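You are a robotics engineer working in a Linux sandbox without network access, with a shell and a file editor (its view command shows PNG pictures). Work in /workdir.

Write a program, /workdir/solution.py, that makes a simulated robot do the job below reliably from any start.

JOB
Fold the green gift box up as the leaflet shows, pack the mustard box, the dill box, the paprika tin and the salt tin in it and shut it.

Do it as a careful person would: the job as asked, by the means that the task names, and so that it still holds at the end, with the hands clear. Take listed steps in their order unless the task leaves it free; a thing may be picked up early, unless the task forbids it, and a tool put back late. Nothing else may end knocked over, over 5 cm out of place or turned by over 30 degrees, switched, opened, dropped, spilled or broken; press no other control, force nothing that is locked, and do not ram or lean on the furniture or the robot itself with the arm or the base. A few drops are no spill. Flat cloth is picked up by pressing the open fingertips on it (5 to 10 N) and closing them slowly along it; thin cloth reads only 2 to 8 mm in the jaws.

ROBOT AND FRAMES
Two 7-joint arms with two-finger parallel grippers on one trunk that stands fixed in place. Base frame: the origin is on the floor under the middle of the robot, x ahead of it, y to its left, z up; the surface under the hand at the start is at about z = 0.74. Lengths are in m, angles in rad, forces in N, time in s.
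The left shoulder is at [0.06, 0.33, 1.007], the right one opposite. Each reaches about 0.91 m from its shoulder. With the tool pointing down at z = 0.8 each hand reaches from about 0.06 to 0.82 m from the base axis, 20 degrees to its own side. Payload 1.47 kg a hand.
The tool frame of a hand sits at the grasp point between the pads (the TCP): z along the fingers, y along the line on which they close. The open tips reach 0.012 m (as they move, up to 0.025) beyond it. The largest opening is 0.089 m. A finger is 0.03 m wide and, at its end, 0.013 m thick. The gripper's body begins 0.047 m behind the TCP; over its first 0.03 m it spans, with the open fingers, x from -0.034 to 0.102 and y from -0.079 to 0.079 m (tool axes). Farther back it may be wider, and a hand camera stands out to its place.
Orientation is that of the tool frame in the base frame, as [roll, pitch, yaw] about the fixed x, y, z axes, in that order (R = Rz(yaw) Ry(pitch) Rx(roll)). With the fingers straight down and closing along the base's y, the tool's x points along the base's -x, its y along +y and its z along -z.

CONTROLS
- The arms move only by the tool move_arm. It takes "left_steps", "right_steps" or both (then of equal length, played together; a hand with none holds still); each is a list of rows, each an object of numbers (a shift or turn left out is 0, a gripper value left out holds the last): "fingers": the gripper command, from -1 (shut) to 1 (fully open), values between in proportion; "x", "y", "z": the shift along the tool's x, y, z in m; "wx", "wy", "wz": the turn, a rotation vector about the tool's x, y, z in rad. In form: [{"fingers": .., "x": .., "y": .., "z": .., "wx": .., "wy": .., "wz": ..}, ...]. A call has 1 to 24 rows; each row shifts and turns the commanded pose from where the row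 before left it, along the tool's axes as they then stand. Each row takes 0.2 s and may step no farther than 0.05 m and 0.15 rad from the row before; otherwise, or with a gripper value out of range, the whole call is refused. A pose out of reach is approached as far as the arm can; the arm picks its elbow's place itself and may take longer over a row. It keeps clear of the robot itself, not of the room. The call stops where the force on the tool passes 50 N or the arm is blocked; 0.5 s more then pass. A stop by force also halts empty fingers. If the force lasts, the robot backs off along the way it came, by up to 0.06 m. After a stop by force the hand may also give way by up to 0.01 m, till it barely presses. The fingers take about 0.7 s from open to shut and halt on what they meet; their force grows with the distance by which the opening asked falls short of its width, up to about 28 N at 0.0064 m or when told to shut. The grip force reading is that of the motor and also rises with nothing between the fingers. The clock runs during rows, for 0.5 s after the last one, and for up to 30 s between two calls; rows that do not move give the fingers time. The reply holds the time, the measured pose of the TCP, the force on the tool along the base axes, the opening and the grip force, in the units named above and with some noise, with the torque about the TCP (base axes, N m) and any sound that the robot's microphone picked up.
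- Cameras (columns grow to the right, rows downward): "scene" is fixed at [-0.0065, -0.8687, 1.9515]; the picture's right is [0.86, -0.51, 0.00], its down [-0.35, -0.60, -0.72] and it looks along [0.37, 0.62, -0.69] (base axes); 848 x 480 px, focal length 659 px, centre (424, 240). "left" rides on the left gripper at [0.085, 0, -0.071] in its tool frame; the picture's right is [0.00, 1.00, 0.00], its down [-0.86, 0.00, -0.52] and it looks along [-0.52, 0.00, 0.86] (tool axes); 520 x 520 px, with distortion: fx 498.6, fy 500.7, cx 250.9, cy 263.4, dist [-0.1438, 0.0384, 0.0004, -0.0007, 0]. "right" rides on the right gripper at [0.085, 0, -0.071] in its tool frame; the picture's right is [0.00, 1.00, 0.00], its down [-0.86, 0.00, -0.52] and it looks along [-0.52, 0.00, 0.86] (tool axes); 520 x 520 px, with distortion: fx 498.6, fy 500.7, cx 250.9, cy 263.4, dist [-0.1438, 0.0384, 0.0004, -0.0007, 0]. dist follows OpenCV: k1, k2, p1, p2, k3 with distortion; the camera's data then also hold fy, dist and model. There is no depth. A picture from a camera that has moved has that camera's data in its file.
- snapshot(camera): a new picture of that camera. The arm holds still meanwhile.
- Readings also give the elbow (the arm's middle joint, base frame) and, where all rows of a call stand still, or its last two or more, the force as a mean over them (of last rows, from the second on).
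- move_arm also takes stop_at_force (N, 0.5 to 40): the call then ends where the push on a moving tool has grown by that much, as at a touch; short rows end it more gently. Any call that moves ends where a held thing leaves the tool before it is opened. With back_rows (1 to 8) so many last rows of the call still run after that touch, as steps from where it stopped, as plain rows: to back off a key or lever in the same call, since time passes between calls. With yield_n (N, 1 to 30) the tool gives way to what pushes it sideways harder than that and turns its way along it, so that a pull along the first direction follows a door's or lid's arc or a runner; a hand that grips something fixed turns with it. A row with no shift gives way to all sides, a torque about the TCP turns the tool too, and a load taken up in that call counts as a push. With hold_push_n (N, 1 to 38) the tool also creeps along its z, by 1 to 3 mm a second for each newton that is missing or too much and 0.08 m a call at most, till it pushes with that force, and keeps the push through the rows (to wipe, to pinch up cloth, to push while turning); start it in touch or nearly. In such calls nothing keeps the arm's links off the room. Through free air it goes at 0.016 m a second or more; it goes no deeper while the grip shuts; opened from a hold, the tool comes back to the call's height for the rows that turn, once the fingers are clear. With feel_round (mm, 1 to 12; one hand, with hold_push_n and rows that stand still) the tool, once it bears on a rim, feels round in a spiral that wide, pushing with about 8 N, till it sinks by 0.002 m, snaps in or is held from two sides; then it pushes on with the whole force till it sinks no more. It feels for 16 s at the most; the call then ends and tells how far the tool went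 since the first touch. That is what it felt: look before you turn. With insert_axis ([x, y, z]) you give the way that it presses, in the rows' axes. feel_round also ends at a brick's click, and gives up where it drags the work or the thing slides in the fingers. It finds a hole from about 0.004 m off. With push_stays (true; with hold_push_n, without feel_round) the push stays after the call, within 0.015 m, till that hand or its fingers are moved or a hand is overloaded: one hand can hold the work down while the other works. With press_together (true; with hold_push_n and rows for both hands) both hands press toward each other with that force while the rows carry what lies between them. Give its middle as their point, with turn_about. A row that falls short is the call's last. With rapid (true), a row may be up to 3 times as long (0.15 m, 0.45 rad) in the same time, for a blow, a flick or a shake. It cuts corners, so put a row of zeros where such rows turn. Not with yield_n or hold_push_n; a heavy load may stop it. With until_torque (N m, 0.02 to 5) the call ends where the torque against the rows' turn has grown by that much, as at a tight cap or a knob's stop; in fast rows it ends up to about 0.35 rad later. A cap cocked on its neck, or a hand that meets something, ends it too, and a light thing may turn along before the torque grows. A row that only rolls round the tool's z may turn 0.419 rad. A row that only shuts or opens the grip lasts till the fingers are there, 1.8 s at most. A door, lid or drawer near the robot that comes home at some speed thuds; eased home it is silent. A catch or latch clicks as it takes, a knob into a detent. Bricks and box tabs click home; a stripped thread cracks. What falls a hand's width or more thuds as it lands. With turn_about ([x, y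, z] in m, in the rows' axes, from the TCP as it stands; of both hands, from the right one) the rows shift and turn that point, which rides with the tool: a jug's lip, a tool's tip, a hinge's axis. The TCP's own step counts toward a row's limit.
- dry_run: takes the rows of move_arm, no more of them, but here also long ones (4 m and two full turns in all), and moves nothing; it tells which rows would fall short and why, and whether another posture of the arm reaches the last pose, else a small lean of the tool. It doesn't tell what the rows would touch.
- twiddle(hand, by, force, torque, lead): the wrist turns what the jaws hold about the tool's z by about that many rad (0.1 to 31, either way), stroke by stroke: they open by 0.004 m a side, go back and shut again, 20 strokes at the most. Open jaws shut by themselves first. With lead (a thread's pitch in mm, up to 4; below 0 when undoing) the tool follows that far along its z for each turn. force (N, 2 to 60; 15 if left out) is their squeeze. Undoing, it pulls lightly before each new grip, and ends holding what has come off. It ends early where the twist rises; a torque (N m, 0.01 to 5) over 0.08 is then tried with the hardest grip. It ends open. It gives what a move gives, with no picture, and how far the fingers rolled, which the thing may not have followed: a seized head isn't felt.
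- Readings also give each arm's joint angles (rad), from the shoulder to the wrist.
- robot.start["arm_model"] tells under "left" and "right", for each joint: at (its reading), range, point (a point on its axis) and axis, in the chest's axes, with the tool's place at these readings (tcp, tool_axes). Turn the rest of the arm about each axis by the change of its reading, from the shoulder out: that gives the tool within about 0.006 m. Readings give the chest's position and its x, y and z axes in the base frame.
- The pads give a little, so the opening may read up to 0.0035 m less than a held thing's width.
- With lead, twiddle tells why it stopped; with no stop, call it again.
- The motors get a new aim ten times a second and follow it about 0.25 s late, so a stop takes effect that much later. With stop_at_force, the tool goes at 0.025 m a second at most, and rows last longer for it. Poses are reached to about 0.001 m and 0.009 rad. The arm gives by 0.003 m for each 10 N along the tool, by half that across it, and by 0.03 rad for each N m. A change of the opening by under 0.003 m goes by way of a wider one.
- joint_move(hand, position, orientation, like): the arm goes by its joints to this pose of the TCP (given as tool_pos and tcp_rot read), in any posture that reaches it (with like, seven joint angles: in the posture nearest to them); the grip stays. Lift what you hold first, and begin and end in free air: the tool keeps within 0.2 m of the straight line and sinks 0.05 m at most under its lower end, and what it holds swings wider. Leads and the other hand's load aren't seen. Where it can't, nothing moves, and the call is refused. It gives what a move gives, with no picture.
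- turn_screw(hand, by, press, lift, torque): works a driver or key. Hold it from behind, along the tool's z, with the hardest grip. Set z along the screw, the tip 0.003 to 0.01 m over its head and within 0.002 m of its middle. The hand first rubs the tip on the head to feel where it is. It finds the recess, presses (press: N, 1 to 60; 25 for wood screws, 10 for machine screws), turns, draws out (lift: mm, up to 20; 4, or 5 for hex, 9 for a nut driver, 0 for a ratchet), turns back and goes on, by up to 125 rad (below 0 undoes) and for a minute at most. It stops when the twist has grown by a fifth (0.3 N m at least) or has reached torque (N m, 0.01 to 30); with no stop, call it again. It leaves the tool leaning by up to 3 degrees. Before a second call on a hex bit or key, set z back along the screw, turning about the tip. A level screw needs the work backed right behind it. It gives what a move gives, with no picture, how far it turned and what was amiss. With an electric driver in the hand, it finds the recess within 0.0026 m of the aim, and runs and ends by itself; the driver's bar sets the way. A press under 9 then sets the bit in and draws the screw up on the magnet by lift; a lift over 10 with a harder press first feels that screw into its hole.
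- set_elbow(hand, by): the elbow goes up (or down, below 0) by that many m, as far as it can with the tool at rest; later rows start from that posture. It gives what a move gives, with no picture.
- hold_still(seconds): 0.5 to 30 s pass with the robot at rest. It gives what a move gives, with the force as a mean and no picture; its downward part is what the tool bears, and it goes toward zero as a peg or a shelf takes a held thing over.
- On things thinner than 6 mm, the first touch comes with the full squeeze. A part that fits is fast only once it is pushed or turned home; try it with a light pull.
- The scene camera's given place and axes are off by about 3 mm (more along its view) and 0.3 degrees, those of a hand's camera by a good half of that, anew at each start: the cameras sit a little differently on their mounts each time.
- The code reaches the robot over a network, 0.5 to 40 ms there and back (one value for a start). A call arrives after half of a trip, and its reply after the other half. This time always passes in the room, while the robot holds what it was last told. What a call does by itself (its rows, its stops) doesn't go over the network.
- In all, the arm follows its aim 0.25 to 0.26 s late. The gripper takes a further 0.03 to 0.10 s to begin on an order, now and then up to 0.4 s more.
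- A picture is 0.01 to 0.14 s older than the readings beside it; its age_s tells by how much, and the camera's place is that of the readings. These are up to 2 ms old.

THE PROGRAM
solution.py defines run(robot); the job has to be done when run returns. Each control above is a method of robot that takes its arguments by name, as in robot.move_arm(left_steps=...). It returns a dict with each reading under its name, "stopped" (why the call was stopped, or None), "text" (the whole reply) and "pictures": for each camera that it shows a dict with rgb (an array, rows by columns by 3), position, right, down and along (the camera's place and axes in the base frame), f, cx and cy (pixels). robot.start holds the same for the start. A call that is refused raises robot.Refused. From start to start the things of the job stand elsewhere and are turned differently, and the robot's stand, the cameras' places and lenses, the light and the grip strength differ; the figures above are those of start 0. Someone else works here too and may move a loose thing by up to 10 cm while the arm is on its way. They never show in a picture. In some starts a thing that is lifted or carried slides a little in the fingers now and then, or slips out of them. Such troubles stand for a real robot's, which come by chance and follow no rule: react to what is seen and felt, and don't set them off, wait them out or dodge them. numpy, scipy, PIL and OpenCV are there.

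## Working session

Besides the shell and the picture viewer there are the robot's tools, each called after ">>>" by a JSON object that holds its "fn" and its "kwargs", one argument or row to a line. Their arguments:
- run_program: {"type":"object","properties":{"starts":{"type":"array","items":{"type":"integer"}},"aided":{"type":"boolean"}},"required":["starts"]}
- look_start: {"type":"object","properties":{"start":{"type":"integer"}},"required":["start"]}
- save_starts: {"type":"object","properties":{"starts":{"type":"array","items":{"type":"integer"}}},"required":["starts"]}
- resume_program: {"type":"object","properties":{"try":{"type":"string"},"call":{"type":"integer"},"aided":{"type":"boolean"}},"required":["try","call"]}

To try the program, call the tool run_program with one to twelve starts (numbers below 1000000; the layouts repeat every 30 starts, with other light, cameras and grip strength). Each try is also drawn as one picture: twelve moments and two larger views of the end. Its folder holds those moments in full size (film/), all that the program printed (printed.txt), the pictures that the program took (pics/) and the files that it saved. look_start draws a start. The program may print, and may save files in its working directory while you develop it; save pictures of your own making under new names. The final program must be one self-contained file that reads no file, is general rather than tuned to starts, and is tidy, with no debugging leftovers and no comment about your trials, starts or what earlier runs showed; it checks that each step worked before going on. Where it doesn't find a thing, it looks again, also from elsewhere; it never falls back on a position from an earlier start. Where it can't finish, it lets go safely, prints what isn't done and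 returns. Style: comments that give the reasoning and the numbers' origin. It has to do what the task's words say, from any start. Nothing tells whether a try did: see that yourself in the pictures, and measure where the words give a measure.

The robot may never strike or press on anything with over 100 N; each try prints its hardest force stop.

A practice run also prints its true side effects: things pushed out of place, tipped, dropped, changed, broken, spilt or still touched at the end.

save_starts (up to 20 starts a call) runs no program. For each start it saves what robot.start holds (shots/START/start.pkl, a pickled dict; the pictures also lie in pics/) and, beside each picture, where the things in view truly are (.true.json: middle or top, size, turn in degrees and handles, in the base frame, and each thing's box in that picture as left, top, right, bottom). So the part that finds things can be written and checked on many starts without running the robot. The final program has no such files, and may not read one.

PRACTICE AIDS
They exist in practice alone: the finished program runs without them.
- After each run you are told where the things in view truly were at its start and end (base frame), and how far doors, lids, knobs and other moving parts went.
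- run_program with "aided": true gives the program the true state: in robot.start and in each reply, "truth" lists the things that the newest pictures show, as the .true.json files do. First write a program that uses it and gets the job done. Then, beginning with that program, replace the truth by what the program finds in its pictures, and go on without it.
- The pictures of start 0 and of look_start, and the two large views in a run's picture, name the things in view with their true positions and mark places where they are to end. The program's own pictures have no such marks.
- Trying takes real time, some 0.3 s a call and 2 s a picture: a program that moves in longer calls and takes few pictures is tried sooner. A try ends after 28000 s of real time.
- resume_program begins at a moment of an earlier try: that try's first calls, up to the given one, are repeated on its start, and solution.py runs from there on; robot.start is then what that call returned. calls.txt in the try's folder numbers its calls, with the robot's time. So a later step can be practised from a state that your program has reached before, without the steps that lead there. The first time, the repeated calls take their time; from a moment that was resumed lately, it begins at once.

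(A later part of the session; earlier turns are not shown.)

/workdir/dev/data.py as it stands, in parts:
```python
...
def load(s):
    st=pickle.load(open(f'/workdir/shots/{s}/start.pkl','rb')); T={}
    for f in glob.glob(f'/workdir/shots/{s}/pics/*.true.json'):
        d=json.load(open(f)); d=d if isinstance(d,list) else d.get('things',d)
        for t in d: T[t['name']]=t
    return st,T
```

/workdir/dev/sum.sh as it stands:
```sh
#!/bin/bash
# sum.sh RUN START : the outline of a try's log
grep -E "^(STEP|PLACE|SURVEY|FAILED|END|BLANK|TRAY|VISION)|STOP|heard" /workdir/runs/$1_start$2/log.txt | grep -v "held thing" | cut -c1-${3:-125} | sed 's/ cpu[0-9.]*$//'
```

```bash
cd /workdir; for s in 0 20; do echo == $s; dev/sum.sh 031 $s 170; done; ls runs/031_start0
```

```text
== 0
BLANK 528,244,-97 box 0,-1,0,0 edge 384.0 [ 0.7 -0.7  0.6] [-1.7  0.1 -4. ]
TRAY [ 666.6 -179.3   27. ] m -1,0 d 0,-1 p 1,0 s 0,-1
STEP raise the front wall call 18
FAILED the front wall's edge has slipped off the fingers
SURVEY 525,233,-97 box 0,-1,0,0 fw=3(2) lfe=-3(-0) rfe=0(?)
SURVEY 525,223,-100 box 0,-2,0,0 fw=88(88) lfe=-25(-24) rfe=-16(-24)
STEP lift the back wall call 64
PLACE 479,140,0
SURVEY 482,139,0 box 0,0,0,0 
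SURVEY 482,137,0 box 0,1,0,0 bw=36(36)
STEP crease the back wall call 95
SURVEY 479,117,-1 box 0,1,0,0 bw=89(94) l=-26(-27) lbe=-40(-44) rbe=-42(-44)
STEP fold in the left ears call 116
PLACE 479,300,-90
SURVEY 484,302,-90 box 0,-5,0,0 
SURVEY 479,303,-91 box 0,2,0,0 lfe=87(87) lbe=87(87)
STEP fold in the right ears call 152
SURVEY 483,301,-92 box 0,-5,0,0 rfe=87(88) rbe=87(88)
STEP lift the right side wall call 178
SURVEY 483,302,-93 box 1,-5,1,0 row=43(?)
STEP roll the right side wall over the ears call 193
SURVEY 484,298,-91 box -4,-6,-1,0 row=91(?) rwt=91(?) riw=90(107)
VISION-ERR None {('inner', 1): 107.1}
SURVEY 484,300,-92 box -2,-6,0,0 row=90(?) rwt=88(?) riw=105(107)
VISION-ERR None {}
STEP lift the left side wall call 213
SURVEY 484,299,-91 box -2,-7,-1,0 low=41(?)
VISION-ERR None {}
STEP roll the left side wall over the ears call 234
SURVEY 479,291,-93 box -1,-5,0,0 low=32(41) lwt=-21(19) liw=79(26)
VISION-ERR None {('strip', -1): 18.7, ('inner', -1): 25.5}
SURVEY 480,291,-93 box -1,-6,0,0 low=49(41) lwt=13(19) liw=18(26)
SURVEY 482,290,-92 box -2,-8,-1,0 low=46(?) lwt=89(?) liw=90(?)
VISION-ERR None {}
FAILED the box is no longer where it was
SURVEY 477,284,-94 box -1,-6,0,0 low=49(50) lwt=89(44) liw=90(59)
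VISION-ERR None {('strip', -1): 43.8, ('inner', -1): 58.6}
   STOP stopped in row 8 (right hand): the force on the tool passed its limit at 50 N (the readings are from
SURVEY 477,280,-95 box 1,-6,0,0 low=37(37) lwt=90(44) liw=90(58)
VISION-ERR None {('strip', -1): 43.7, ('inner', -1): 58.5}
SURVEY 477,279,-95 box -1,-6,0,0 low=39(37) lwt=40(44) liw=55(58)
FAILED the box is not to be seen, or not in the shape that it should have
SURVEY 477,279,-95 box 33,-16,1,0 low=90(28) lwt=90(43) liw=90(58)
VISION-ERR the box is not to be seen, or not in the shape that it should have {('outer', -1): 28.4, ('strip', -1): 43.4, ('inner', -1): 58.2}
SURVEY 464,246,-93 box 0,-6,-1,0 low=26(28) lwt=47(43) liw=60(58)
END
== 20
BLANK 603,131,-89 box 1,0,0,0 edge 432.0 [ 1.4  2.  -4.9] [ 1.6 -2.8 -0.6]
TRAY [ 693.  -275.5  165. ] m 2,1 d 1,-1 p 1,0 s 1,0
STEP raise the front wall call 18
   STOP stopped in row 6 (left hand): the force on the tool passed its limit at 50 N (the readings are from 
SURVEY 609,134,-87 box 1,0,0,0 fw=87(87) lfe=-16(-14) rfe=-16(-14)
STEP lift the back wall call 49
PLACE 527,140,0
SURVEY 529,141,0 box 0,-1,0,0 
SURVEY 529,140,0 box 0,-1,0,0 bw=38(38)
STEP crease the back wall call 82
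SURVEY 532,116,0 box 0,0,0,0 bw=89(82) l=-26(-9) lbe=-4(-4) rbe=-6(?)
VISION-ERR None {'lid': -9.0}
STEP fold in the left ears call 99
PLACE 527,140,-90
FAILED the box is not to be seen, or not in the shape that it should have
SURVEY 527,140,-90 box 1,1,0,0 
VISION-ERR the box is not to be seen, or not in the shape that it should have {}
SURVEY 529,140,-90 box 1,-3,0,0 lfe=87(86) lbe=87(87)
STEP fold in the right ears call 146
SURVEY 530,140,-89 box 1,-4,0,0 rfe=86(86) rbe=87(86)
STEP lift the right side wall call 171
SURVEY 531,141,-89 box 2,-4,0,0 row=45(?)
STEP roll the right side wall over the ears call 186
SURVEY 531,141,-88 box 1,-5,-1,0 row=49(?) rwt=89(36) riw=90(61)
VISION-ERR None {('strip', 1): 35.6, ('inner', 1): 60.6}
SURVEY 531,141,-89 box 1,-5,0,0 row=53(?) rwt=33(36) riw=59(61)
SURVEY 528,139,-88 box 1,-2,0,0 row=42(?) rwt=89(?) riw=90(61)
VISION-ERR None {('inner', 1): 60.6}
FAILED the box is no longer where it was
SURVEY 529,138,-88 box 0,-3,0,0 row=42(?) rwt=89(?) riw=61(61)
SURVEY 529,138,-88 box 0,-3,0,0 row=40(?) rwt=90(?) riw=90(61)
VISION-ERR None {('inner', 1): 60.6}
FAILED the box is no longer where it was
SURVEY 529,138,-88 box 0,-3,0,0 row=38(?) rwt=89(?) riw=61(61)
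SURVEY 528,139,-88 box 0,-3,0,0 row=42(?) rwt=89(?) riw=90(61)
VISION-ERR None {('inner', 1): 60.6}
FAILED the box is no longer where it was
SURVEY 528,139,-88 box 0,-3,0,0 row=39(?) rwt=89(?) riw=61(61)
END
calls.txt
film.png
kept.pkl
log.txt
printed.txt
solution.py
states.pkl
```

View /workdir/runs/031_start0/film.png

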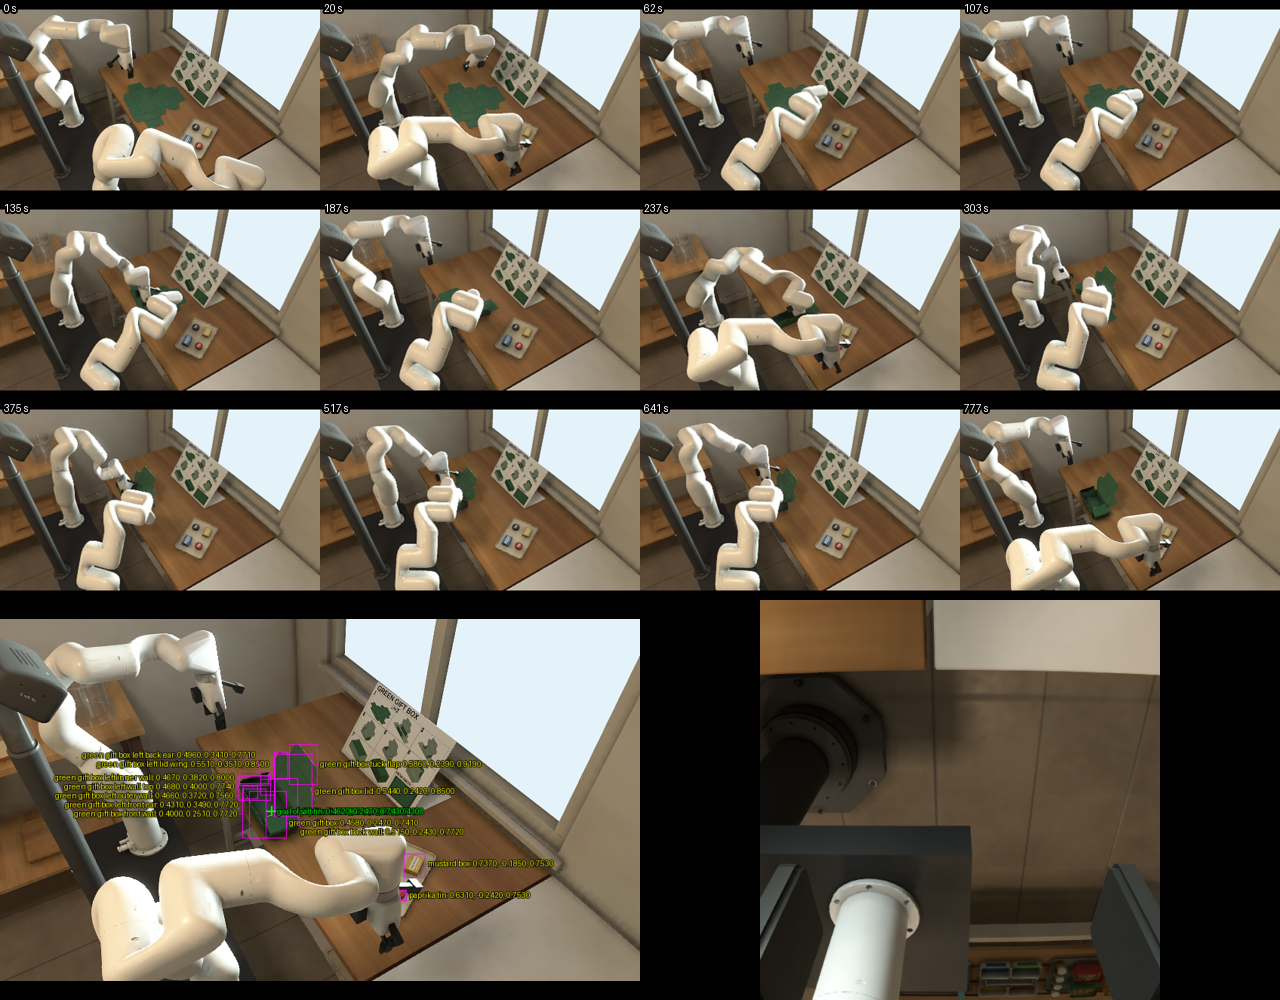

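```bash
cd /workdir; awk '/STEP fold in the left ears/{f=1} f' runs/031_start0/log.txt | grep -v TEXT | cut -c1-150 | sed -n 1,150p
```

```text
STEP fold in the left ears call 116 cpu50
PLACE 479,300,-90 cpu3.9
117 t270 move<travel:1711 l 1,-58,90 F 0,1,0 o45 H1 box 0,1,0,0 
118 snap left picture_<reach 
119 t272 move<reach:1711 l 3,-57,32 F 1,0,0 o45 H-1 box 0,1,0,0 
120 t273 move<grip:1712 l 2,-56,30 F 0,1,0 o3 H-0 box 0,0,0,0 fw=90 bw=92
121 t278 move<slide_box:1713 l -59,171,30 F 0,-1,5 o3 H0 box -4,186,-77,0 bw=89 low=0
122 t279 move<slide_box:1713 l -60,182,30 F 1,1,0 o3 H0 box -3,185,-89,0 
123 t280 move<grip:1715 l -1,-56,31 F 1,-1,-1 o45 H-0 box -2,0,0,0 fw=88
124 t281 move<withdraw:1716 l 1,-56,102 F 0,-1,1 o45 H-0 box -2,0,0,0 
125 t285 move<travel:1717 l -4,-4,418 F 0,0,-1 o89 H-1 box -2,0,0,0 
126 snap left picture_<look_at 
SURVEY 484,302,-90 box 0,-5,0,0  cpu0.3
127 t287 move<travel:1313 l -141,-102,287 F -1,0,1 o89 H-1 box 0,-5,0,0 
128 t293 move<travel:1313 r 100,-10,131 F 0,0,-1 o0 H-0 box 0,-5,0,0 
129 t294 move<travel:1313 r 52,-11,59 F 0,0,0 o0 H-0 box 0,-5,0,0 
130 snap right picture_<reach 
131 t296 move<reach:1313 r 40,-1,10 F -1,0,0 o0 H0 box 0,-5,0,0 
132 t299 push<hold_down:1313 r 41,-2,8 F 0,-1,22 o0 H0 box 0,-5,0,0 
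133 t303 move<travel:1322 l -163,-135,43 F 0,0,0 o38 H22 box 0,-5,0,0 
134 snap left picture_<reach 
135 t304 move<reach:1322 l -124,-135,21 F 1,0,0 o38 H21 box 0,-5,0,0 
136 t309 move<act:1323 l -76,-48,22 F 0,2,0 o38 H22 box 0,-4,0,0 lfe=130
137 t310 move<act:1323 l -69,-51,22 F 1,-2,0 o20 H22 box 0,-4,0,0 fw=91 lfe=152
138 t314 wait<act:1325 l -69,-51,22 F 1,-3,1 o20 H21 box 0,-4,0,0 
139 t315 move<act:1326 l -112,-50,22 F 0,0,0 o19 H22 box 0,-3,-1,0 fw=89 lfe=87
140 t317 move<act:1329 l -85,-78,21 F -2,-3,-1 o19 H22 box 0,-3,-1,0 fw=92
141 t318 move<act:1330 l -85,-73,22 F -1,-3,0 o19 H21 box 0,-2,-2,0 bw=88
142 t320 move<act:1331 l -164,-86,43 F 0,0,1 o19 H22 box 0,-2,-2,0 fw=89
143 t323 move<act:1320 l -122,134,24 F 0,0,1 o38 H22 box 0,-2,-2,0 
144 t328 move<act:1323 l -78,49,22 F -2,1,1 o38 H22 box 0,-2,-2,0 bw=87 lbe=128
145 t330 move<act:1323 l -71,51,22 F 0,2,1 o18 H23 box 0,-2,-2,0 bw=91 lbe=153
146 t333 wait<act:1325 l -71,51,22 F 0,2,0 o18 H21 box 0,-2,-2,0 
147 t335 move<act:1326 l -113,48,22 F 0,1,1 o19 H21 box -1,-2,-2,0 bw=88 lbe=87
148 t337 move<act:1329 l -86,80,23 F 1,1,-1 o19 H21 box -1,-2,-2,0 bw=91
149 t338 move<act:1330 l -86,73,24 F 0,4,0 o19 H22 box -1,-3,-1,0 bw=92
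150 t340 move<act:1331 l -165,87,44 F 0,0,1 o19 H23 box -1,-3,-1,0 
151 t344 move<travel:0 l -1,-1,419 F 0,0,0 o89 H22 box -1,-3,-1,0 l=-29
152 snap left picture_<look_at 
SURVEY 479,303,-91 box 0,2,0,0 lfe=87(87) lbe=87(87) cpu0.4
STEP fold in the right ears call 152 cpu56
153 t347 move<withdraw:1313 r 74,-28,79 F 0,0,0 o0 H-0 box 2,1,0,0 
154 t352 move<travel:1313 r 745,-77,278 F 0,0,-1 o0 H0 box 2,1,0,0 
155 t354 move<travel:1313 l -53,-13,57 F 0,0,0 o0 H0 box 2,1,0,0 
156 snap left picture_<reach 
157 t356 move<reach:1313 l -39,-1,10 F -1,1,0 o0 H0 box 2,1,0,0 
158 t358 push<hold_down:1313 l -39,-3,7 F 1,1,21 o0 H0 box 2,1,0,0 
159 t363 move<travel:1322 r 162,-133,40 F 1,0,1 o38 H22 box 2,1,0,0 
160 snap right picture_<reach 
161 t365 move<reach:1322 r 124,-131,22 F 0,0,1 o38 H21 box 2,1,0,0 
162 t370 move<act:1323 r 70,-46,24 F 0,1,0 o38 H22 box 2,1,0,0 fw=85 rfe=138
163 t372 move<act:1323 r 69,-47,24 F 2,-1,0 o20 H21 box 1,1,0,0 fw=90 rfe=153
164 t375 wait<act:1325 r 69,-47,24 F 1,0,0 o19 H21 box 1,1,0,0 
165 t377 move<act:1326 r 112,-48,23 F 1,1,0 o19 H22 box 2,1,0,0 fw=88 rfe=88
166 t378 move<act:1329 r 85,-78,24 F 0,-2,1 o18 H22 box 2,1,0,0 fw=91
167 t380 move<act:1330 r 85,-73,23 F 0,-3,1 o19 H21 box 2,1,0,0 fw=92
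168 t382 move<act:1331 r 164,-85,44 F 0,0,0 o19 H21 box 2,1,0,0 fw=89
169 t384 move<act:1320 r 124,135,25 F 0,1,0 o38 H22 box 1,1,0,0 
170 t390 move<act:1323 r 77,47,22 F 1,0,-1 o38 H22 box 1,1,0,0 bw=91 rbe=131
171 t391 move<act:1323 r 70,49,23 F 1,0,1 o19 H22 box 2,0,0,0 rbe=152
172 t394 wait<act:1325 r 71,49,23 F -1,3,0 o18 H23 box 2,0,0,0 rbe=155
173 t396 move<act:1326 r 112,51,22 F 0,0,1 o19 H22 box 2,-1,-1,0 bw=89 rbe=88
174 t398 move<act:1329 r 85,78,21 F 0,1,0 o19 H23 box 2,-1,-1,0 bw=90
175 t399 move<act:1330 r 86,74,21 F 0,3,-1 o19 H23 box 2,-1,-1,0 bw=92
176 t401 move<act:1331 r 165,86,42 F 0,0,-1 o19 H23 box 2,-1,-1,0 bw=90
177 t404 move<travel:0 r 23,18,421 F 0,0,0 o89 H23 box 2,-1,-1,0 l=-30
178 snap right picture_<look_at 
SURVEY 483,301,-92 box 0,-5,0,0 rfe=87(88) rbe=87(88) cpu0.8
STEP lift the right side wall call 178 cpu58
179 t408 move<travel:1352 r 251,-1,62 F 0,0,0 o46 H23 box 0,-5,0,0 
180 snap right picture_<reach 
181 t410 move<reach:1352 r 251,0,13 F 0,0,0 o46 H23 box 0,-5,0,0 
182 t410 move<find_edge:1353 r 252,0,6 F 1,-1,0 o46 H22 box 0,-5,0,0 
183 t412 touch<find_edge:1353 r 252,0,0 F 0,0,-1 o46 H24 box 0,-5,0,0 
184 t414 push<find_edge:1353 r 246,0,0 F 3,0,0 o45 H23 box 0,-5,0,0 
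185 t415 push<find_edge:1353 r 245,0,0 F 5,-1,2 o45 H23 box 0,-5,0,0 
186 t416 push<push:1353 r 244,0,10 F 3,1,0 o46 H22 box 0,-5,0,0 row=4 rwt=3 riw=3
187 t418 push<push:1353 r 245,-5,4 F 5,-1,1 o46 H23 box 0,-5,0,0 
188 t420 push<push:1353 r 225,-5,18 F 1,0,0 o46 H23 box -1,-5,0,0 row=11 rwt=7 riw=6
189 t421 move<get_under:1353 r 207,0,18 F 0,0,0 o46 H23 box -1,-5,0,0 row=13 rwt=8 riw=7
190 t426 move<act:1354 r 101,-1,89 F 1,1,-1 o46 H23 box -1,-5,0,0 rfe=90 row=90 rwt=6 riw=5 rbe=90
191 t428 move<act:1355 r 234,0,87 F 0,0,-1 o46 H22 box -1,-5,0,0 rwt=1 riw=1
192 t431 move<travel:0 r 49,-6,408 F 0,0,-1 o89 H22 box -1,-5,0,0 rfe=88 rbe=88
193 snap right picture_<look_at 
SURVEY 483,302,-93 box 1,-5,1,0 row=43(?) cpu0.7
STEP roll the right side wall over the ears call 193 cpu59
194 t435 move<travel:1382 r 263,-21,124 F -1,0,0 o56 H22 box 1,-5,1,0 
195 snap right picture_<reach 
196 t436 move<reach:1382 r 240,-23,69 F 0,0,-1 o56 H22 box 1,-5,1,0 
197 t441 move<act:1384 r 77,-20,56 F 1,0,2 o63 H23 box 1,-5,1,0 rfe=90 rwt=75 riw=10 rbe=90
   STOP stopped in row 11 (right hand): the held thing left the tool; the commanded pose is now the measured
198 t445 move<act:1390 r 96,-21,28 F -2,-1,2 o11 H24 box 2,-5,1,0 rwt=69 riw=109
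   STOP stopped in row 1 (right hand): the held thing left the tool; the commanded pose is now the measured 
199 t445 move<act:1390 r 96,-21,28 F -2,-1,-1 o11 H23 box 2,-5,1,0 
200 t446 move<act:1390 r 96,-22,27 F 3,1,0 o11 H24 box 2,-5,1,0 
201 t447 move<grip:1391 r 96,-23,27 F 7,0,2 o10 H24 box 1,-5,1,0 riw=111
202 t448 move<grip:1392 r 96,-22,29 F 0,0,-1 o50 H23 box 1,-5,1,0 riw=107
203 t449 move<withdraw:1394 r 93,-26,99 F 0,0,0 o50 H23 box 1,-5,1,0 
204 t454 move<travel:1395 r 27,-5,409 F 1,1,1 o89 H23 box 1,-5,1,0 
205 snap right picture_<look_at 
SURVEY 484,298,-91 box -4,-6,-1,0 row=91(?) rwt=91(?) riw=90(107) cpu0.7
VISION-ERR None {('inner', 1): 107.1}
206 t458 move<travel:1397 r 91,-21,117 F -1,0,0 o0 H22 box 0,0,0,0 
207 snap right picture_<reach 
208 t459 move<reach:1397 r 91,-20,70 F 0,0,0 o0 H24 box 0,0,0,0 
209 t461 push<act:1400 r 93,-20,65 F 0,-1,12 o0 H23 box 0,0,0,0 
210 t463 push<act:1400 r 93,-20,65 F 1,-2,21 o0 H22 box 0,0,0,0 
211 t464 move<withdraw:1401 r 96,-24,120 F 0,0,0 o0 H22 box 0,0,0,0 
212 t468 move<travel:0 r 34,-4,405 F 1,-1,0 o89 H21 box 0,0,0,0 
213 snap right picture_<look_at 
SURVEY 484,300,-92 box -2,-6,0,0 row=90(?) rwt=88(?) riw=105(107) cpu0.9
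VISION-ERR None {}
STEP lift the left side wall call 213 cpu61
214 t470 move<withdraw:1351 l -64,-34,91 F 1,0,0 o0 H-1 box 0,-1,0,0 
215 t472 move<travel:1351 l -133,-98,276 F -1,-1,0 o0 H0 box 0,-1,0,0 
216 t475 move<travel:1351 r 56,-11,57 F -1,1,1 o0 H1 box 0,-1,0,0 
217 snap right picture_<reach 
218 t476 move<reach:1351 r 41,-3,8 F 0,0,2 o0 H-0 box 0,-1,0,0 
219 t479 push<hold_down:1351 r 42,-3,8 F -1,2,21 o0 H1 box 0,-1,0,0 
220 t482 move<travel:1352 l -251,-6,59 F 0,0,0 o45 H22 box 0,-1,0,0 
221 snap left picture_<reach 
222 t483 move<reach:1352 l -254,1,10 F 0,-1,0 o45 H21 box 0,-1,0,0 
223 t484 move<find_edge:1353 l -253,1,5 F 0,0,-1 o45 H22 box 0,-1,0,0 
224 t485 touch<find_edge:1353 l -252,0,0 F 0,-1,0 o45 H23 box 0,-1,0,0 
225 t487 push<find_edge:1353 l -246,0,0 F -4,0,1 o45 H22 box 0,-1,0,0 
226 t489 push<find_edge:1353 l -245,0,0 F -5,0,0 o45 H21 box 0,-1,0,0 
227 t490 push<push:1353 l -244,-1,10 F -4,0,1 o45 H22 box 0,-1,0,0 low=4 lwt=4 liw=3
228 t492 push<push:1353 l -244,4,4 F -4,0,1 o45 H22 box 0,0,0,0 
229 t493 push<push:1353 l -223,4,15 F 0,1,-1 o45 H23 box 0,-1,0,0 low=10 lwt=7 liw=6
230 t495 move<get_under:1353 l -207,-1,17 F 1,0,0 o45 H22 box 0,-1,0,0 low=13
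231 t498 move<act:1354 l -101,0,89 F -1,0,-1 o45 H22 box 0,-1,0,0 low=90 lwt=6 liw=5
232 t500 move<act:1355 l -236,1,88 F 0,0,0 o45 H22 box 0,-1,0,0 lwt=1 liw=1
233 t505 move<travel:0 l -22,3,420 F 0,0,0 o89 H22 box 0,-1,0,0 
234 snap left picture_<look_at 
SURVEY 484,299,-91 box -2,-7,-1,0 low=41(?) cpu0.5
VISION-ERR None {}
STEP roll the left side wall over the ears call 234 cpu62
235 t508 move<travel:1382 l -260,-21,123 F 0,-1,1 o56 H22 box 0,0,0,0 
236 snap left picture_<reach 
237 t509 move<reach:1382 l -241,-21,70 F 0,1,0 o56 H23 box 0,0,0,0 
238 t514 move<act:1384 l -88,-21,72 F -8,-12,27 o78 H22 box 1,0,0,0 lfe=88 low=74 lwt=12 liw=32
239 t517 move<act:1390 l -105,-19,48 F -14,-7,22 o79 H22 box 1,1,0,0 lfe=87 low=53 lwt=39 liw=51
240 t518 move<grip:1391 l -105,-19,48 F -15,-7,21 o79 H23 box 1,1,0,0 
241 t520 move<grip:1392 l -110,-19,53 F -5,-2,7 o73 H22 box 1,1,0,0 low=50 liw=47
   STOP stopped in row 2 (left hand): the held thing left the tool; the commanded pose is now the measured o
242 t521 move<withdraw:1394 l -95,-24,74 F -2,1,2 o52 H24 box 1,1,0,0 low=58 lwt=32 liw=41
243 t522 move<withdraw:1394 l -94,-22,99 F 0,0,-1 o50 H23 box 1,1,0,0 lwt=20 liw=28
244 t525 move<travel:1395 l 0,6,421 F 1,0,0 o89 H22 box 1,1,0,0 
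245 snap left picture_<look_at 
246 t528 move<withdraw:1395 r 71,-29,78 F 0,1,0 o0 H-0 box 10,-3,-1,0 
```

```bash
cd /workdir; for s in 20 29 6 13; do echo "== $s"; awk '/STEP roll the right/{f=1} f' runs/031_start$s/log.txt | grep -v TEXT | cut -c1-150 | sed -n 1,16p; done; echo == 29 left;  awk '/STEP roll the left/{f=1} f' runs/031_start29/log.txt | grep -v TEXT | cut -c1-150 | sed -n 1,16p; echo == 6 left;  awk '/STEP roll the left/{f=1} f' runs/031_start6/log.txt | grep -v TEXT | cut -c1-150 | sed -n 1,16p
```

```text
== 20
STEP roll the right side wall over the ears call 186 cpu52
187 t430 move<travel:1382 r 262,-23,125 F 0,1,0 o56 H23 box 2,-4,0,0 
188 snap right picture_<reach 
189 t431 move<reach:1382 r 241,-22,68 F 0,-1,0 o56 H22 box 2,-4,0,0 
190 t436 move<act:1384 r 76,-21,56 F 1,0,2 o63 H23 box 2,-4,0,0 rfe=90 rwt=67 riw=19 rbe=90
191 t439 move<act:1390 r 96,-22,27 F 2,-2,-3 o13 H22 box 2,-4,0,0 rwt=66 riw=109 rbe=91
192 t440 move<grip:1391 r 97,-21,27 F 4,-2,-1 o10 H22 box 1,-4,0,0 rwt=64 riw=116 rbe=90
193 t442 move<grip:1392 r 97,-21,29 F -1,1,1 o50 H23 box 1,-4,0,0 row=88 rwt=55 riw=94 rbe=89
194 t443 move<withdraw:1394 r 92,-22,101 F 0,0,0 o50 H23 box 1,-4,0,0 rfe=86 row=51 rwt=36 riw=61
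195 t447 move<travel:1395 r -23,7,424 F 0,0,-1 o89 H20 box 1,-4,0,0 rbe=86 l=-10
196 snap right picture_<look_at 
197 t450 move<withdraw:1395 l -65,-37,87 F 0,0,0 o0 H0 box 1,-5,0,0 
198 t455 move<travel:1395 r 579,-157,286 F 1,0,0 o89 H-1 box 1,-5,0,0 
199 t458 move<travel:1395 l -52,-1,426 F 0,0,0 o88 H0 box 1,-5,0,0 
200 snap left picture_<look_at 
SURVEY 531,141,-88 box 1,-5,-1,0 row=49(?) rwt=89(36) riw=90(61) cpu3.6
== 29
STEP roll the right side wall over the ears call 213 cpu63
214 t488 move<travel:1381 l -52,-16,57 F 0,1,-1 o0 H0 box 0,0,0,0 
215 snap left picture_<reach 
216 t489 move<reach:1381 l -40,-2,10 F 0,-1,0 o0 H1 box 0,0,0,0 
217 t492 push<hold_down:1381 l -40,-3,8 F 3,-1,22 o0 H-0 box 0,0,0,0 
218 t496 move<travel:1382 r 262,-21,125 F -1,0,0 o56 H21 box 0,0,0,0 
219 snap right picture_<reach 
220 t497 move<reach:1382 r 243,-22,68 F 0,-1,0 o56 H20 box 0,0,0,0 
221 t503 move<act:1384 r 74,-19,76 F 1,-5,23 o77 H20 box 0,1,0,0 row=87 rwt=12 riw=13
222 t505 move<act:1390 r 102,-18,51 F 16,-11,26 o78 H21 box -2,1,0,0 row=55 rwt=36 riw=49
223 t506 move<grip:1391 r 102,-18,51 F 16,-10,25 o78 H21 box -2,1,0,0 
224 t513 move<grip:1392 r 102,-17,55 F 1,-2,4 o76 H22 box -2,1,0,0 row=57 rwt=33 riw=47
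   STOP stopped in row 2 (right hand): the held thing left the tool; the commanded pose is now the measured 
225 t514 move<withdraw:1394 r 92,-22,85 F 0,0,1 o52 H24 box -2,1,0,0 row=65 rwt=20 riw=30
226 t514 move<withdraw:1394 r 94,-23,96 F 0,0,0 o50 H23 box -2,1,0,0 row=61 rwt=18 riw=27
227 t517 move<travel:1395 r -24,9,420 F 0,0,0 o89 H23 box -2,1,0,0 
== 6
STEP roll the right side wall over the ears call 228 cpu70
229 t504 move<travel:1381 r 597,-157,288 F 0,0,1 o89 H-1 box 0,0,0,0 
230 t508 move<travel:1381 l -53,-16,58 F 0,0,0 o0 H0 box 0,0,0,0 
231 snap left picture_<reach 
232 t509 move<reach:1381 l -41,-2,11 F 0,-1,0 o0 H-1 box 0,0,0,0 
233 t512 push<hold_down:1381 l -41,-4,8 F 2,1,22 o0 H-1 box 0,0,0,0 
234 t516 move<travel:1382 r 262,-24,125 F 0,0,0 o56 H21 box 0,0,0,0 
235 snap right picture_<reach 
236 t517 move<reach:1382 r 240,-23,70 F 0,1,0 o56 H21 box 0,0,0,0 
237 t522 move<act:1384 r 74,-21,76 F 1,-6,24 o77 H21 box 0,0,0,0 rfe=89 rwt=10 riw=13
238 t530 move<act:1390 r 103,-19,50 F 18,-10,28 o78 H20 box -2,1,0,0 rfe=87 row=54 rwt=39 riw=47
239 t535 move<grip:1391 r 104,-18,49 F 19,-9,25 o78 H20 box -2,1,0,0 row=52 rwt=42 riw=46
240 t543 move<grip:1392 r 105,-18,55 F 3,-4,5 o73 H23 box -2,1,0,0 row=54 rwt=40 riw=40
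   STOP stopped in row 2 (right hand): the held thing left the tool; the commanded pose is now the measured 
241 t544 move<withdraw:1394 r 91,-24,84 F 1,-1,2 o51 H23 box -2,1,0,0 row=61 rwt=28 riw=31
242 t545 move<withdraw:1394 r 94,-22,97 F 0,0,1 o50 H22 box -2,1,0,0 row=58 rwt=23 riw=26
== 13
STEP roll the right side wall over the ears call 194 cpu52
195 t447 move<travel:1382 r 262,-22,126 F 0,0,0 o56 H21 box -1,-4,0,0 
196 snap right picture_<reach 
197 t448 move<reach:1382 r 242,-21,69 F 1,1,0 o56 H22 box -1,-4,0,0 
198 t453 move<act:1384 r 78,-23,55 F 2,0,1 o63 H21 box -1,-4,0,0 rfe=101 riw=11 rwt=75 rbe=97
   STOP stopped in row 11 (right hand): the held thing left the tool; the commanded pose is now the measured
199 t457 move<act:1390 r 95,-24,25 F -2,0,-1 o14 H23 box -1,-4,0,0 rfe=90 riw=107 rwt=69 rbe=90
200 t458 move<act:1390 r 93,-23,27 F -1,0,0 o20 H22 box -1,-4,0,0 riw=102 rwt=68 row=89
201 t458 move<grip:1391 r 94,-22,27 F 2,-3,2 o10 H21 box -1,-4,0,0 riw=113 row=90
202 t460 move<grip:1392 r 94,-22,30 F 0,1,0 o50 H22 box -1,-4,0,0 riw=87 rwt=61 row=88
203 t461 move<withdraw:1394 r 92,-24,99 F -1,0,-1 o50 H23 box -1,-4,0,0 rfe=87 riw=61 rwt=42 row=51 rbe=86
204 t465 move<travel:1395 r 27,-18,415 F 0,0,0 o89 H22 box -1,-4,0,0 
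205 snap right picture_<look_at 
206 t469 move<withdraw:1395 l -65,-33,91 F 0,0,0 o0 H1 box -1,-5,0,0 
207 t474 move<travel:1395 r 693,-50,305 F -1,0,-1 o89 H0 box -1,-5,0,0 
208 t475 move<travel:1395 r 738,-111,289 F 0,0,1 o89 H-0 box -1,-5,0,0 
== 29 left
STEP roll the left side wall over the ears call 335 cpu107
336 t781 move<travel:1381 r 53,-12,55 F 0,0,0 o0 H0 box 0,0,0,0 
337 snap right picture_<reach 
FAILED the box is no longer where it was
338 t787 move<travel:0 r 593,-179,274 F 0,0,0 o0 H-0 box 0,0,0,0 
339 t788 move<travel:0 r 606,-196,276 F 1,0,0 o0 H0 box 0,0,0,0 
340 t791 move<travel:0 l -30,1,421 F 0,0,0 o89 H0 box 0,0,0,0 
341 snap left picture_<look_at 
342 t796 move<travel:0 l -275,-178,288 F 0,0,0 o89 H0 box 0,0,0,0 
343 t802 move<travel:0 r 26,14,425 F -1,0,0 o88 H0 box 0,0,0,0 
344 t803 move<travel:0 r -2,9,420 F 0,0,0 o88 H-0 box 0,0,0,0 
345 snap right picture_<look_at 
346 t810 move<travel:0 r 577,-137,312 F 1,0,0 o88 H-1 box 0,0,0,0 
347 t812 move<travel:0 r 606,-196,288 F 0,0,0 o88 H-1 box 0,0,0,0 
348 t815 move<travel:0 l -167,-65,370 F 0,0,-1 o89 H-0 box 0,0,0,0 
349 snap left picture_<look_at 
== 6 left
STEP roll the left side wall over the ears call 382 cpu128
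383 t894 move<travel:1381 r 52,-13,58 F 0,1,1 o0 H0 box 0,0,0,0 
384 snap right picture_<reach 
FAILED the box is no longer where it was
385 t901 move<travel:0 r 627,-149,275 F -1,0,0 o0 H-0 box 0,0,0,0 
386 t903 move<travel:0 l -35,3,421 F 0,-1,0 o89 H-0 box 0,0,0,0 
387 snap left picture_<look_at 
388 t908 move<travel:0 l -252,-150,286 F 0,0,-1 o89 H0 box 0,0,0,0 
389 t914 move<travel:0 r 20,22,423 F 0,-1,0 o88 H-0 box 0,0,0,0 
390 t915 move<travel:0 r -6,13,421 F 0,1,0 o88 H0 box 0,0,0,0 
391 snap right picture_<look_at 
392 t925 move<travel:0 r 594,-94,311 F 0,0,0 o88 H0 box 0,0,0,0 
393 t926 move<travel:0 r 628,-150,287 F 1,0,-1 o88 H-1 box 0,0,0,0 
394 t928 move<travel:0 l -173,-66,371 F 1,0,0 o89 H1 box 0,0,0,0 
395 snap left picture_<look_at 
396 t933 move<travel:0 l -252,-149,288 F 0,0,-1 o89 H-0 box 0,0,0,0 
```

```bash
cd /workdir; ls runs/024_start16 runs/023_start16; grep -n "def roll" -A48 runs/024_start16/solution.py | cut -c1-200; grep -n -i "roll" runs/024_start16/log.txt | head
```

```text
runs/023_start16:
calls.txt
film.png
log.txt
printed.txt
solution.py

runs/024_start16:
calls.txt
film.png
log.txt
printed.txt
solution.py
512:def roll_pose(box, side, u, w, lean, opening):
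513-    """The fingers astride a side wall, with the edge of the inner finger's pad at (u, w)."""
514-    across = side * U * cos(lean) - UP * sin(lean)
515-    return box.pose(vec(side * u, -22, w) + across * opening / 2, leaning(side * U, lean), V, opening)
516-
517-
518-def carried(box, places, pose_at):
519-    """The path of a hand that slides the box through the places (x, y, yaw), and the box after it."""
520-    path = []
521-    for place in places:
522-        start = vec(box.x, box.y, box.yaw)
523-        n = math.ceil(max(abs(place[2] - start[2]) / 6, np.linalg.norm(place[:2] - start[:2]) / 20, 1))
524-        path += [pose_at(box.at(*(start + (place - start) * k / n))) for k in range(1, n + 1)]
525-        box = box.at(*place)
526-    return path, box
527-
528-
529-class Job:
530-    def __init__(self, robot):
531-        self.arms = Arms(robot)
532-        self.box = None
533-        self.room = []
534-
535-    def blocks(self):
536-        return card_blocks(self.box) + self.room
537-
538-    def fold(self, name, angle):
539-        self.box = self.box.folded({name: angle})
540-
541-    def reach(self, hand, pose, back=50, posture=None):
542-        """Travels to a place behind the pose and comes up to it along the fingers."""
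543-        self.arms.travel(hand, backed(pose, back), self.blocks(), posture)
544-        self.arms.move(hand, [pose], 25)
545-
546-    def withdraw(self, hand, by=70):
547-        self.arms.move(hand, [backed(self.arms.aim[hand], by)])
548-
549-    def park(self, hand):
550-        side = 1 if hand == "left" else -1
551-        self.arms.travel(hand, Pose(vec(400, 400 * side, 1030), axes(-UP, U)), self.blocks())
552-
553-    def hold_down(self, hand, pose, newtons):
554-        self.reach(hand, shifted(pose, 2 * UP))
555-        self.arms.hold_down(hand, newtons)
556-        self.note("held", hand)
557-
558-    def press_down_to(self, hand, goal, newtons):
559-        """The arm gives by up to 1 mm a newton: aims lower till the hand is at the goal's height."""
560-        arms = self.arms
--
732:    def roll_side(self, side):
733-        arms, hand = self.arms, "right" if side > 0 else "left"
734-
735-        def pose(u, w, lean=20, opening=56):
736-            return roll_pose(self.box, side, u, w, lean, opening)
737-
738-        self.reach(hand, pose(215, 78), 60)
739-        arms.move(hand, [pose(160, 85), pose(108, 88), pose(72, 92), pose(54, 80), pose(48, 65, 20, 62)], 10)
740-        self.note("over", hand)
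741-        way = [(48, 58, 17, 59), (49, 51, 14, 55), (52, 43, 10, 51), (57, 35, 7, 46), (63, 29, 3, 40), (70, 24, 0, 33),
742-               (76, 22, -1, 27), (82, 23, -2, 21), (86, 25, -2, 16), (90, 27, -2, 11)]
743-        poses = [pose(*place) for place in way + way[-1:]]
744-        # The fingers answer a row sooner than the arm does.
745-        poses = [p._replace(opening=q.opening) for p, q in zip(poses, poses[:1] + poses)]
746-        arms.move(hand, poses[:6], 15)
747-        self.note("down", hand); self.snap(hand)
748-        arms.move(hand, poses[6:], 15)
749-        self.note("in", hand); self.snap(hand)
750-        arms.grip(hand, 0)
751-        self.note("pinch", hand)
752-        arms.move(hand, [shifted(arms.aim[hand], -8 * UP)], 3)
753-        self.note("seat", hand); self.snap(hand)
754-        arms.grip(hand, 50)
755-        self.note("open", hand)
756-        self.withdraw(hand, 100)
757-        self.box = self.box.folded({("outer", side): 90, ("strip", side): 90, ("inner", side): 90})
758-        self.note("rolled", hand); self.snap(hand)
759-
760-FIXED = {'arm_model': {'left': {'at': [0.69482, -0.24417, -0.24295, 2.07485, -0.06039, 1.30463, -2.66634], 'range': [[-3.05433, 3.05433], [-2.02458, 2.05949], [-3.05433, 3.05433], [-0.05236, 3.159
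761-
762-
763-import os, time
764-np.set_printoptions(precision=1, suppress=True, linewidth=170)
765-START = int(os.getcwd().split('start')[-1]) if 'start' in os.getcwd() else -1
766-def log(*a):
767-    with open('log.txt', 'a') as f: print(*a, file=f)
768-NAMES = {'front wall': 'front', 'back wall': 'back', 'lid': 'lid', 'tuck flap': 'tuck'}
769-for s_, n_ in ((-1, 'left'), (1, 'right')):
770-    for a_, b_ in (('front ear', 'front ear'), ('back ear', 'back ear'), ('lid wing', 'wing'), ('outer wall', 'outer'), ('wall top', 'strip'), ('inner wall', 'inner')):
771-        NAMES[n_ + ' ' + a_] = (b_, s_)
772-class Spy:
773-    """passes calls on, collects truth"""
774-    def __init__(s, robot):
775-        s.r = robot; s.start = dict(robot.start); s.Refused = robot.Refused; s.truth = {}; s.n = 0
776-        for k, v in FIXED.items(): s.start.setdefault(k, v)
777-        s.take(robot.start)
778-    def take(s, r):
779-        s.fresh = []
780-        for t in r.get('truth', []):
13:13 rolled r 93,-21,122 e 1,1,-2 F 0,0,-0 o50 H21 box 0,1,0,0 
34:43 rolled l -91,-23,123 e 1,0,-1 F 0,0,-0 o50 H22 box -1,1,0,0 
```

```bash
cd /workdir; cut -c1-170 runs/024_start16/log.txt | head -40; grep -n -B2 -A12 -E " over " runs/023_start16/log.txt | cut -c1-170; sed -n '/def lift_side/,/def roll_side/p' runs/024_start16/solution.py; sed -n '/^def experiment/,$p' runs/024_start16/solution.py; cut -c1-170 runs/025_start16/log.txt | head -20
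```

```text
   TEXT left_still pressing with: 22 
   TEXT right joints allow a turn about the tool's z of: [5.236, -0.698] 
3 over r 77,-23,56 e 0,-1,1 F 1,1,2 o63 H22 box -1,1,0,0 lfe=88 fw=88 bw=91 riw=11 rwt=75 l=-37 rbe=90 row=90
4 down r 86,-23,26 e -1,-1,1 F -1,2,3 o40 H21 box -1,1,0,0 riw=45 rwt=99
   TEXT taken 
   TEXT stopped in row 5 (right hand): the held thing left the tool; the commanded pose is now the measured one 
   STOP stopped in row 5 (right hand): the held thing left the tool; the commanded pose 
7 in r 95,-22,27 e 0,0,0 F 0,-1,1 o11 H22 box 0,1,0,0 riw=100 rwt=80
   TEXT heard: click, click ['stopped', 'text', 't', "right joints allow a turn about the tool's z of", 'heard', 'truth', 'pictures']
9 pinch r 95,-22,27 e 0,0,-0 F -2,-1,0 o10 H22 box 0,1,0,0 
10 seat r 95,-21,27 e 0,1,8 F 1,-6,12 o10 H21 box 0,1,0,0 
12 open r 95,-21,30 e 0,0,5 F 0,0,0 o50 H22 box 0,1,0,0 
13 rolled r 93,-21,122 e 1,1,-2 F 0,0,-0 o50 H21 box 0,1,0,0 
   TEXT left joints allow a turn about the tool's z of: [1.745, -4.363] 
   TEXT right_still pressing with: 22 
19 held r 37,0,7 e 0,0,19 F 4,-5,19 o0 H0 box -1,2,0,0 
   TEXT stopped in row 3 (left hand): the force on the tool changed by as much as was asked; the commanded pose now lies on the row's line, as far along as the tool got 
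23 table l -251,-1,0 e 0,0,0 F 0,-1,-0 o45 H21 box 0,0,0,0 
24 edge l -246,-1,0 e -3,0,0 F -3,-1,1 o45 H21 box 0,0,0,0 
25 tilt l -244,-1,10 e -4,0,0 F -4,-1,-0 o45 H22 box 0,0,0,0 low=3 lwt=4 liw=3
26 over l -245,4,4 e -4,0,0 F -4,1,-0 o45 H21 box 0,0,0,0 
27 lean l -224,2,16 e 0,0,0 F 0,0,-0 o45 H20 box 0,0,0,0 low=10 lwt=7 liw=7
28 under l -209,1,19 e 0,0,0 F -1,0,-0 o45 H21 box 0,0,0,0 low=13
29 top l -100,1,89 e 1,1,-0 F -2,-1,0 o45 H20 box 0,1,0,0 lfe=90 low=90 liw=5
30 rest l -234,0,87 e 0,0,0 F 0,-1,0 o46 H21 box 0,1,0,0 lwt=1 liw=1
33 over l -76,-22,56 e 1,0,1 F -1,-1,2 o63 H22 box 0,0,0,0 lwt=75 liw=10
34 down l -85,-23,26 e 1,-1,1 F 1,1,3 o40 H22 box 0,0,0,0 lwt=99 liw=44
   TEXT stopped in row 5 (left hand): the held thing left the tool; the commanded pose is now the measured one 
   STOP stopped in row 5 (left hand): the held thing left the tool; the commanded pose i
37 in l -96,-23,28 e 0,-1,0 F -2,-1,1 o11 H20 box -1,0,0,0 lwt=79 liw=100 lbe=90
39 pinch l -96,-22,28 e -1,0,0 F -3,-1,2 o9 H21 box -1,0,0,0 liw=102
40 seat l -96,-22,27 e -1,0,8 F -4,-12,21 o9 H21 box -1,1,0,0 
42 open l -96,-22,30 e -1,0,5 F 0,0,-0 o50 H22 box -1,1,0,0 liw=100
43 rolled l -91,-23,123 e 1,0,-1 F 0,0,-0 o50 H22 box -1,1,0,0 
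48 view l 0,-61,206 e 0,0,-0 F 0,1,-0 o89 H0 box 1,0,0,0 rfe=90
26-46 edge r 246,0,0 e 4,0,0 F 4,0,1 o45 H21 box 0,1,0,0 
27-47 tilt r 244,1,10 e 3,0,0 F 3,1,-0 o45 H20 box 0,1,0,0 row=4 rwt=3 riw=3
28:48 over r 245,-4,3 e 5,0,0 F 5,0,0 o45 H22 box 0,1,0,0 
29-49 lean r 223,-4,16 e 0,0,0 F -1,-1,0 o45 H21 box 0,1,0,0 row=10 rwt=7 riw=7
30-50 under r 207,1,19 e 0,0,0 F -1,0,-1 o45 H21 box 0,1,0,0 row=13
31-51 top r 102,1,90 e 1,1,1 F 1,-1,-1 o45 H22 box 0,1,0,0 bw=91 row=90 rbe=90 rwt=5 riw=4
32-52 rest r 236,-1,87 e 2,-1,0 F 0,0,0 o45 H22 box 0,1,0,0 rbe=87 rwt=1 riw=1
33:55 over r 80,-23,54 e 0,-1,-0 F 2,0,2 o57 H21 box -1,1,0,0 row=90 rbe=90 rwt=77 riw=11
34-56 down r 87,-23,29 e 0,-1,-0 F -2,0,2 o35 H22 box -1,1,0,0 rwt=99 riw=47
35-58 in r 91,-23,28 e -5,-1,5 F -5,1,6 o21 H23 box 0,1,0,0 rwt=81 riw=85
36-60 pinch 10 r 92,-23,28 e -4,-1,6 F -2,-2,7 o18 H22 box 0,1,0,0 rbe=92 rwt=74 riw=96
37-61 pinch r 92,-23,28 e -4,-1,6 F -2,-2,8 o18 H22 box 0,1,0,0 
38-64 rolled r 85,-23,126 e -1,-1,-1 F -1,-1,-0 o50 H21 box -1,2,0,0 rbe=90 rwt=79 riw=101
def experiment(j):
    j.true_box({'front':87,'back':91,'lid':-37,('outer',1):50,**{(w+' ear',s):87 for w in('front','back') for s in(-1,1)}}); j.arms.unsure.add('left'); j.arms.holding['left']=22
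    j.roll_side(1); j.withdraw('left', 100); j.park('left'); j.true_box()
    j.hold_floor(-1); j.true_box(); j.raise_side(-1); j.true_box(); j.roll_side(-1); j.withdraw('right', 100); j.park('right')
    j.view('left', (0,0,30), (0,-1), 10, 300)
   TEXT left joints allow a turn about the tool's z of: [4.189, -3.84] 
   TEXT heard: click, click ['stopped', 'text', 't', "left joints allow a turn about the tool's z of", 'heard', 'truth', 'pictures']
3 press l -92,1,64 e 0,0,6 F 0,-2,6 o0 H-0 box 0,1,0,0 fw=87 l=-37 rwt=80 lfe=90 liw=97 riw=99 low=90 row=90 lbe=90 bw=91
4 press l -92,1,64 e 0,0,16 F 0,-5,16 o0 H0 box 0,1,0,0 liw=92
5 press l -92,1,63 e 0,0,24 F 1,-10,24 o0 H0 box 0,1,0,0 liw=86
6 pressed l -92,-2,119 e 0,0,0 F 0,-1,0 o0 H-0 box 0,1,0,0 
9 grip 3.3 l -1,-56,31 e 0,0,0 F 0,0,0 o3 H0 box 0,1,0,0 fw=89
12 carried l 1,-56,102 e 1,0,0 F 1,-1,0 o45 H1 box 0,0,0,0 
   TEXT right joints allow a turn about the tool's z of: [2.443, -4.538] 
16 grip 42.0 h-41 l0 r 245,117,9 e 0,0,-0 F 0,0,0 o42 H0 box 0,0,0,0 
18 over r -34,2,14 e 0,0,1 F 0,0,-1 o42 H0 box -177,-170,0,57 l=-38 tf=1
   TEXT heard: thud 
   TEXT stopped in row 4 (right hand): the force on the tool changed by as much as was asked; the commanded pose now lies on the row's line, as far along as the tool got 
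19 down r -33,2,5 e 0,0,0 F 0,0,0 o42 H-0 box -119,-205,-13,139 
21 packed r -33,2,89 e 0,0,-1 F 0,0,-1 o48 H1 box -119,-206,-13,139 
    mustard box [-33.   2.   9.] -90.0 0
    dill box [382. 150.  13.] 49.0 0
    paprika tin [328. 203.  13.] 40.0 0
    salt tin [298.  64.  13.] 40.0 0
25 grip 41.2 h-41 l0 r 380,149,10 e -1,0,0 F 0,0,0 o41 H-0 box -120,-206,-13,140 
```

```bash
cd /workdir; python - <<'E'
import json,glob
d=json.load(open(glob.glob('shots/16/pics/*left.true.json')[0])) if glob.glob('shots/16/pics/*left.true.json') else None
print(glob.glob('shots/16/*'), glob.glob('start0/pics/*'))
d=json.load(open(glob.glob('shots/0/**/*scene.true.json',recursive=True)[0]))
for t in (d if isinstance(d,list) else d['things']):
    if 'green' in t['name'] : print(t)
E
```

```text
['shots/16/start.pkl', 'shots/16/pics'] ['start0/pics/000_scene.png', 'start0/pics/000_left.json', 'start0/pics/000_left.png', 'start0/pics/000_scene.json', 'start0/pics/000_right.png', 'start0/pics/000_right.json']
{'name': 'green gift box', 'centre': [0.528, 0.245, 0.741], 'size': [0.196, 0.113, 0.003], 'yaw': -97.0, 'tilt': 0, 'foot_top_z': [0.74, 0.743], 'box': [350, 220, 417, 280]}
{'name': 'green gift box inside', 'top': [0.532, 0.244, 0.743], 'size': [0.152, 0.086], 'yaw': -97.0}
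{'name': 'green gift box front wall', 'centre': [0.442, 0.256, 0.741], 'moves': 'turns', 'axis': [0.13, 0.99, 0.0], 'pivot': [0.472, 0.252, 0.741], 'now': 0.0, 'shut_open': [90.0, 0.0], 'box': [329, 231, 374, 287]}
{'name': 'green gift box right front ear', 'centre': [0.427, 0.137, 0.741], 'handles': [[0.429, 0.117, 0.741]], 'moves': 'turns', 'axis': [-0.99, 0.13, 0.0], 'pivot': [0.428, 0.162, 0.741], 'now': -0.0, 'shut_open': [90.0, 0.0], 'box': [352, 280, 380, 299]}
{'name': 'green gift box right outer wall', 'centre': [0.511, 0.117, 0.741], 'moves': 'turns', 'axis': [-0.99, 0.13, 0.0], 'pivot': [0.515, 0.147, 0.741], 'now': -0.0, 'shut_open': [90.0, 0.0], 'box': [375, 268, 427, 298]}
{'name': 'green gift box right wall top', 'centre': [0.507, 0.083, 0.741], 'moves': 'turns', 'axis': [-0.99, 0.13, 0.0], 'pivot': [0.507, 0.087, 0.741], 'now': 0.0, 'shut_open': [90.0, 0.0], 'box': [385, 284, 426, 299]}
{'name': 'green gift box left front ear', 'centre': [0.458, 0.375, 0.741], 'handles': [[0.464, 0.394, 0.741]], 'moves': 'turns', 'axis': [0.99, -0.13, 0.0], 'pivot': [0.453, 0.35, 0.741], 'now': -0.0, 'shut_open': [90.0, 0.0], 'box': [327, 220, 349, 237]}
{'name': 'green gift box right inner wall', 'centre': [0.502, 0.05, 0.741], 'handles': [[0.5, 0.028, 0.741]], 'moves': 'turns', 'axis': [-0.99, 0.13, 0.0], 'pivot': [0.506, 0.08, 0.741], 'now': 0.0, 'shut_open': [90.0, 0.0], 'box': [386, 286, 435, 315]}
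{'name': 'green gift box back wall', 'centre': [0.614, 0.234, 0.741], 'moves': 'turns', 'axis': [-0.13, -0.99, 0.0], 'pivot': [0.584, 0.238, 0.741], 'now': -0.0, 'shut_open': [90.0, 0.0], 'box': [390, 215, 439, 267]}
{'name': 'green gift box right back ear', 'centre': [0.597, 0.115, 0.741], 'handles': [[0.591, 0.096, 0.741]], 'moves': 'turns', 'axis': [-0.99, 0.13, 0.0], 'pivot': [0.602, 0.14, 0.741], 'now': 0.0, 'shut_open': [90.0, 0.0], 'box': [418, 260, 441, 280]}
{'name': 'green gift box left outer wall', 'centre': [0.544, 0.373, 0.741], 'moves': 'turns', 'axis': [0.99, -0.13, 0.0], 'pivot': [0.54, 0.342, 0.741], 'now': -0.0, 'shut_open': [90.0, 0.0], 'box': [343, 206, 389, 230]}
```

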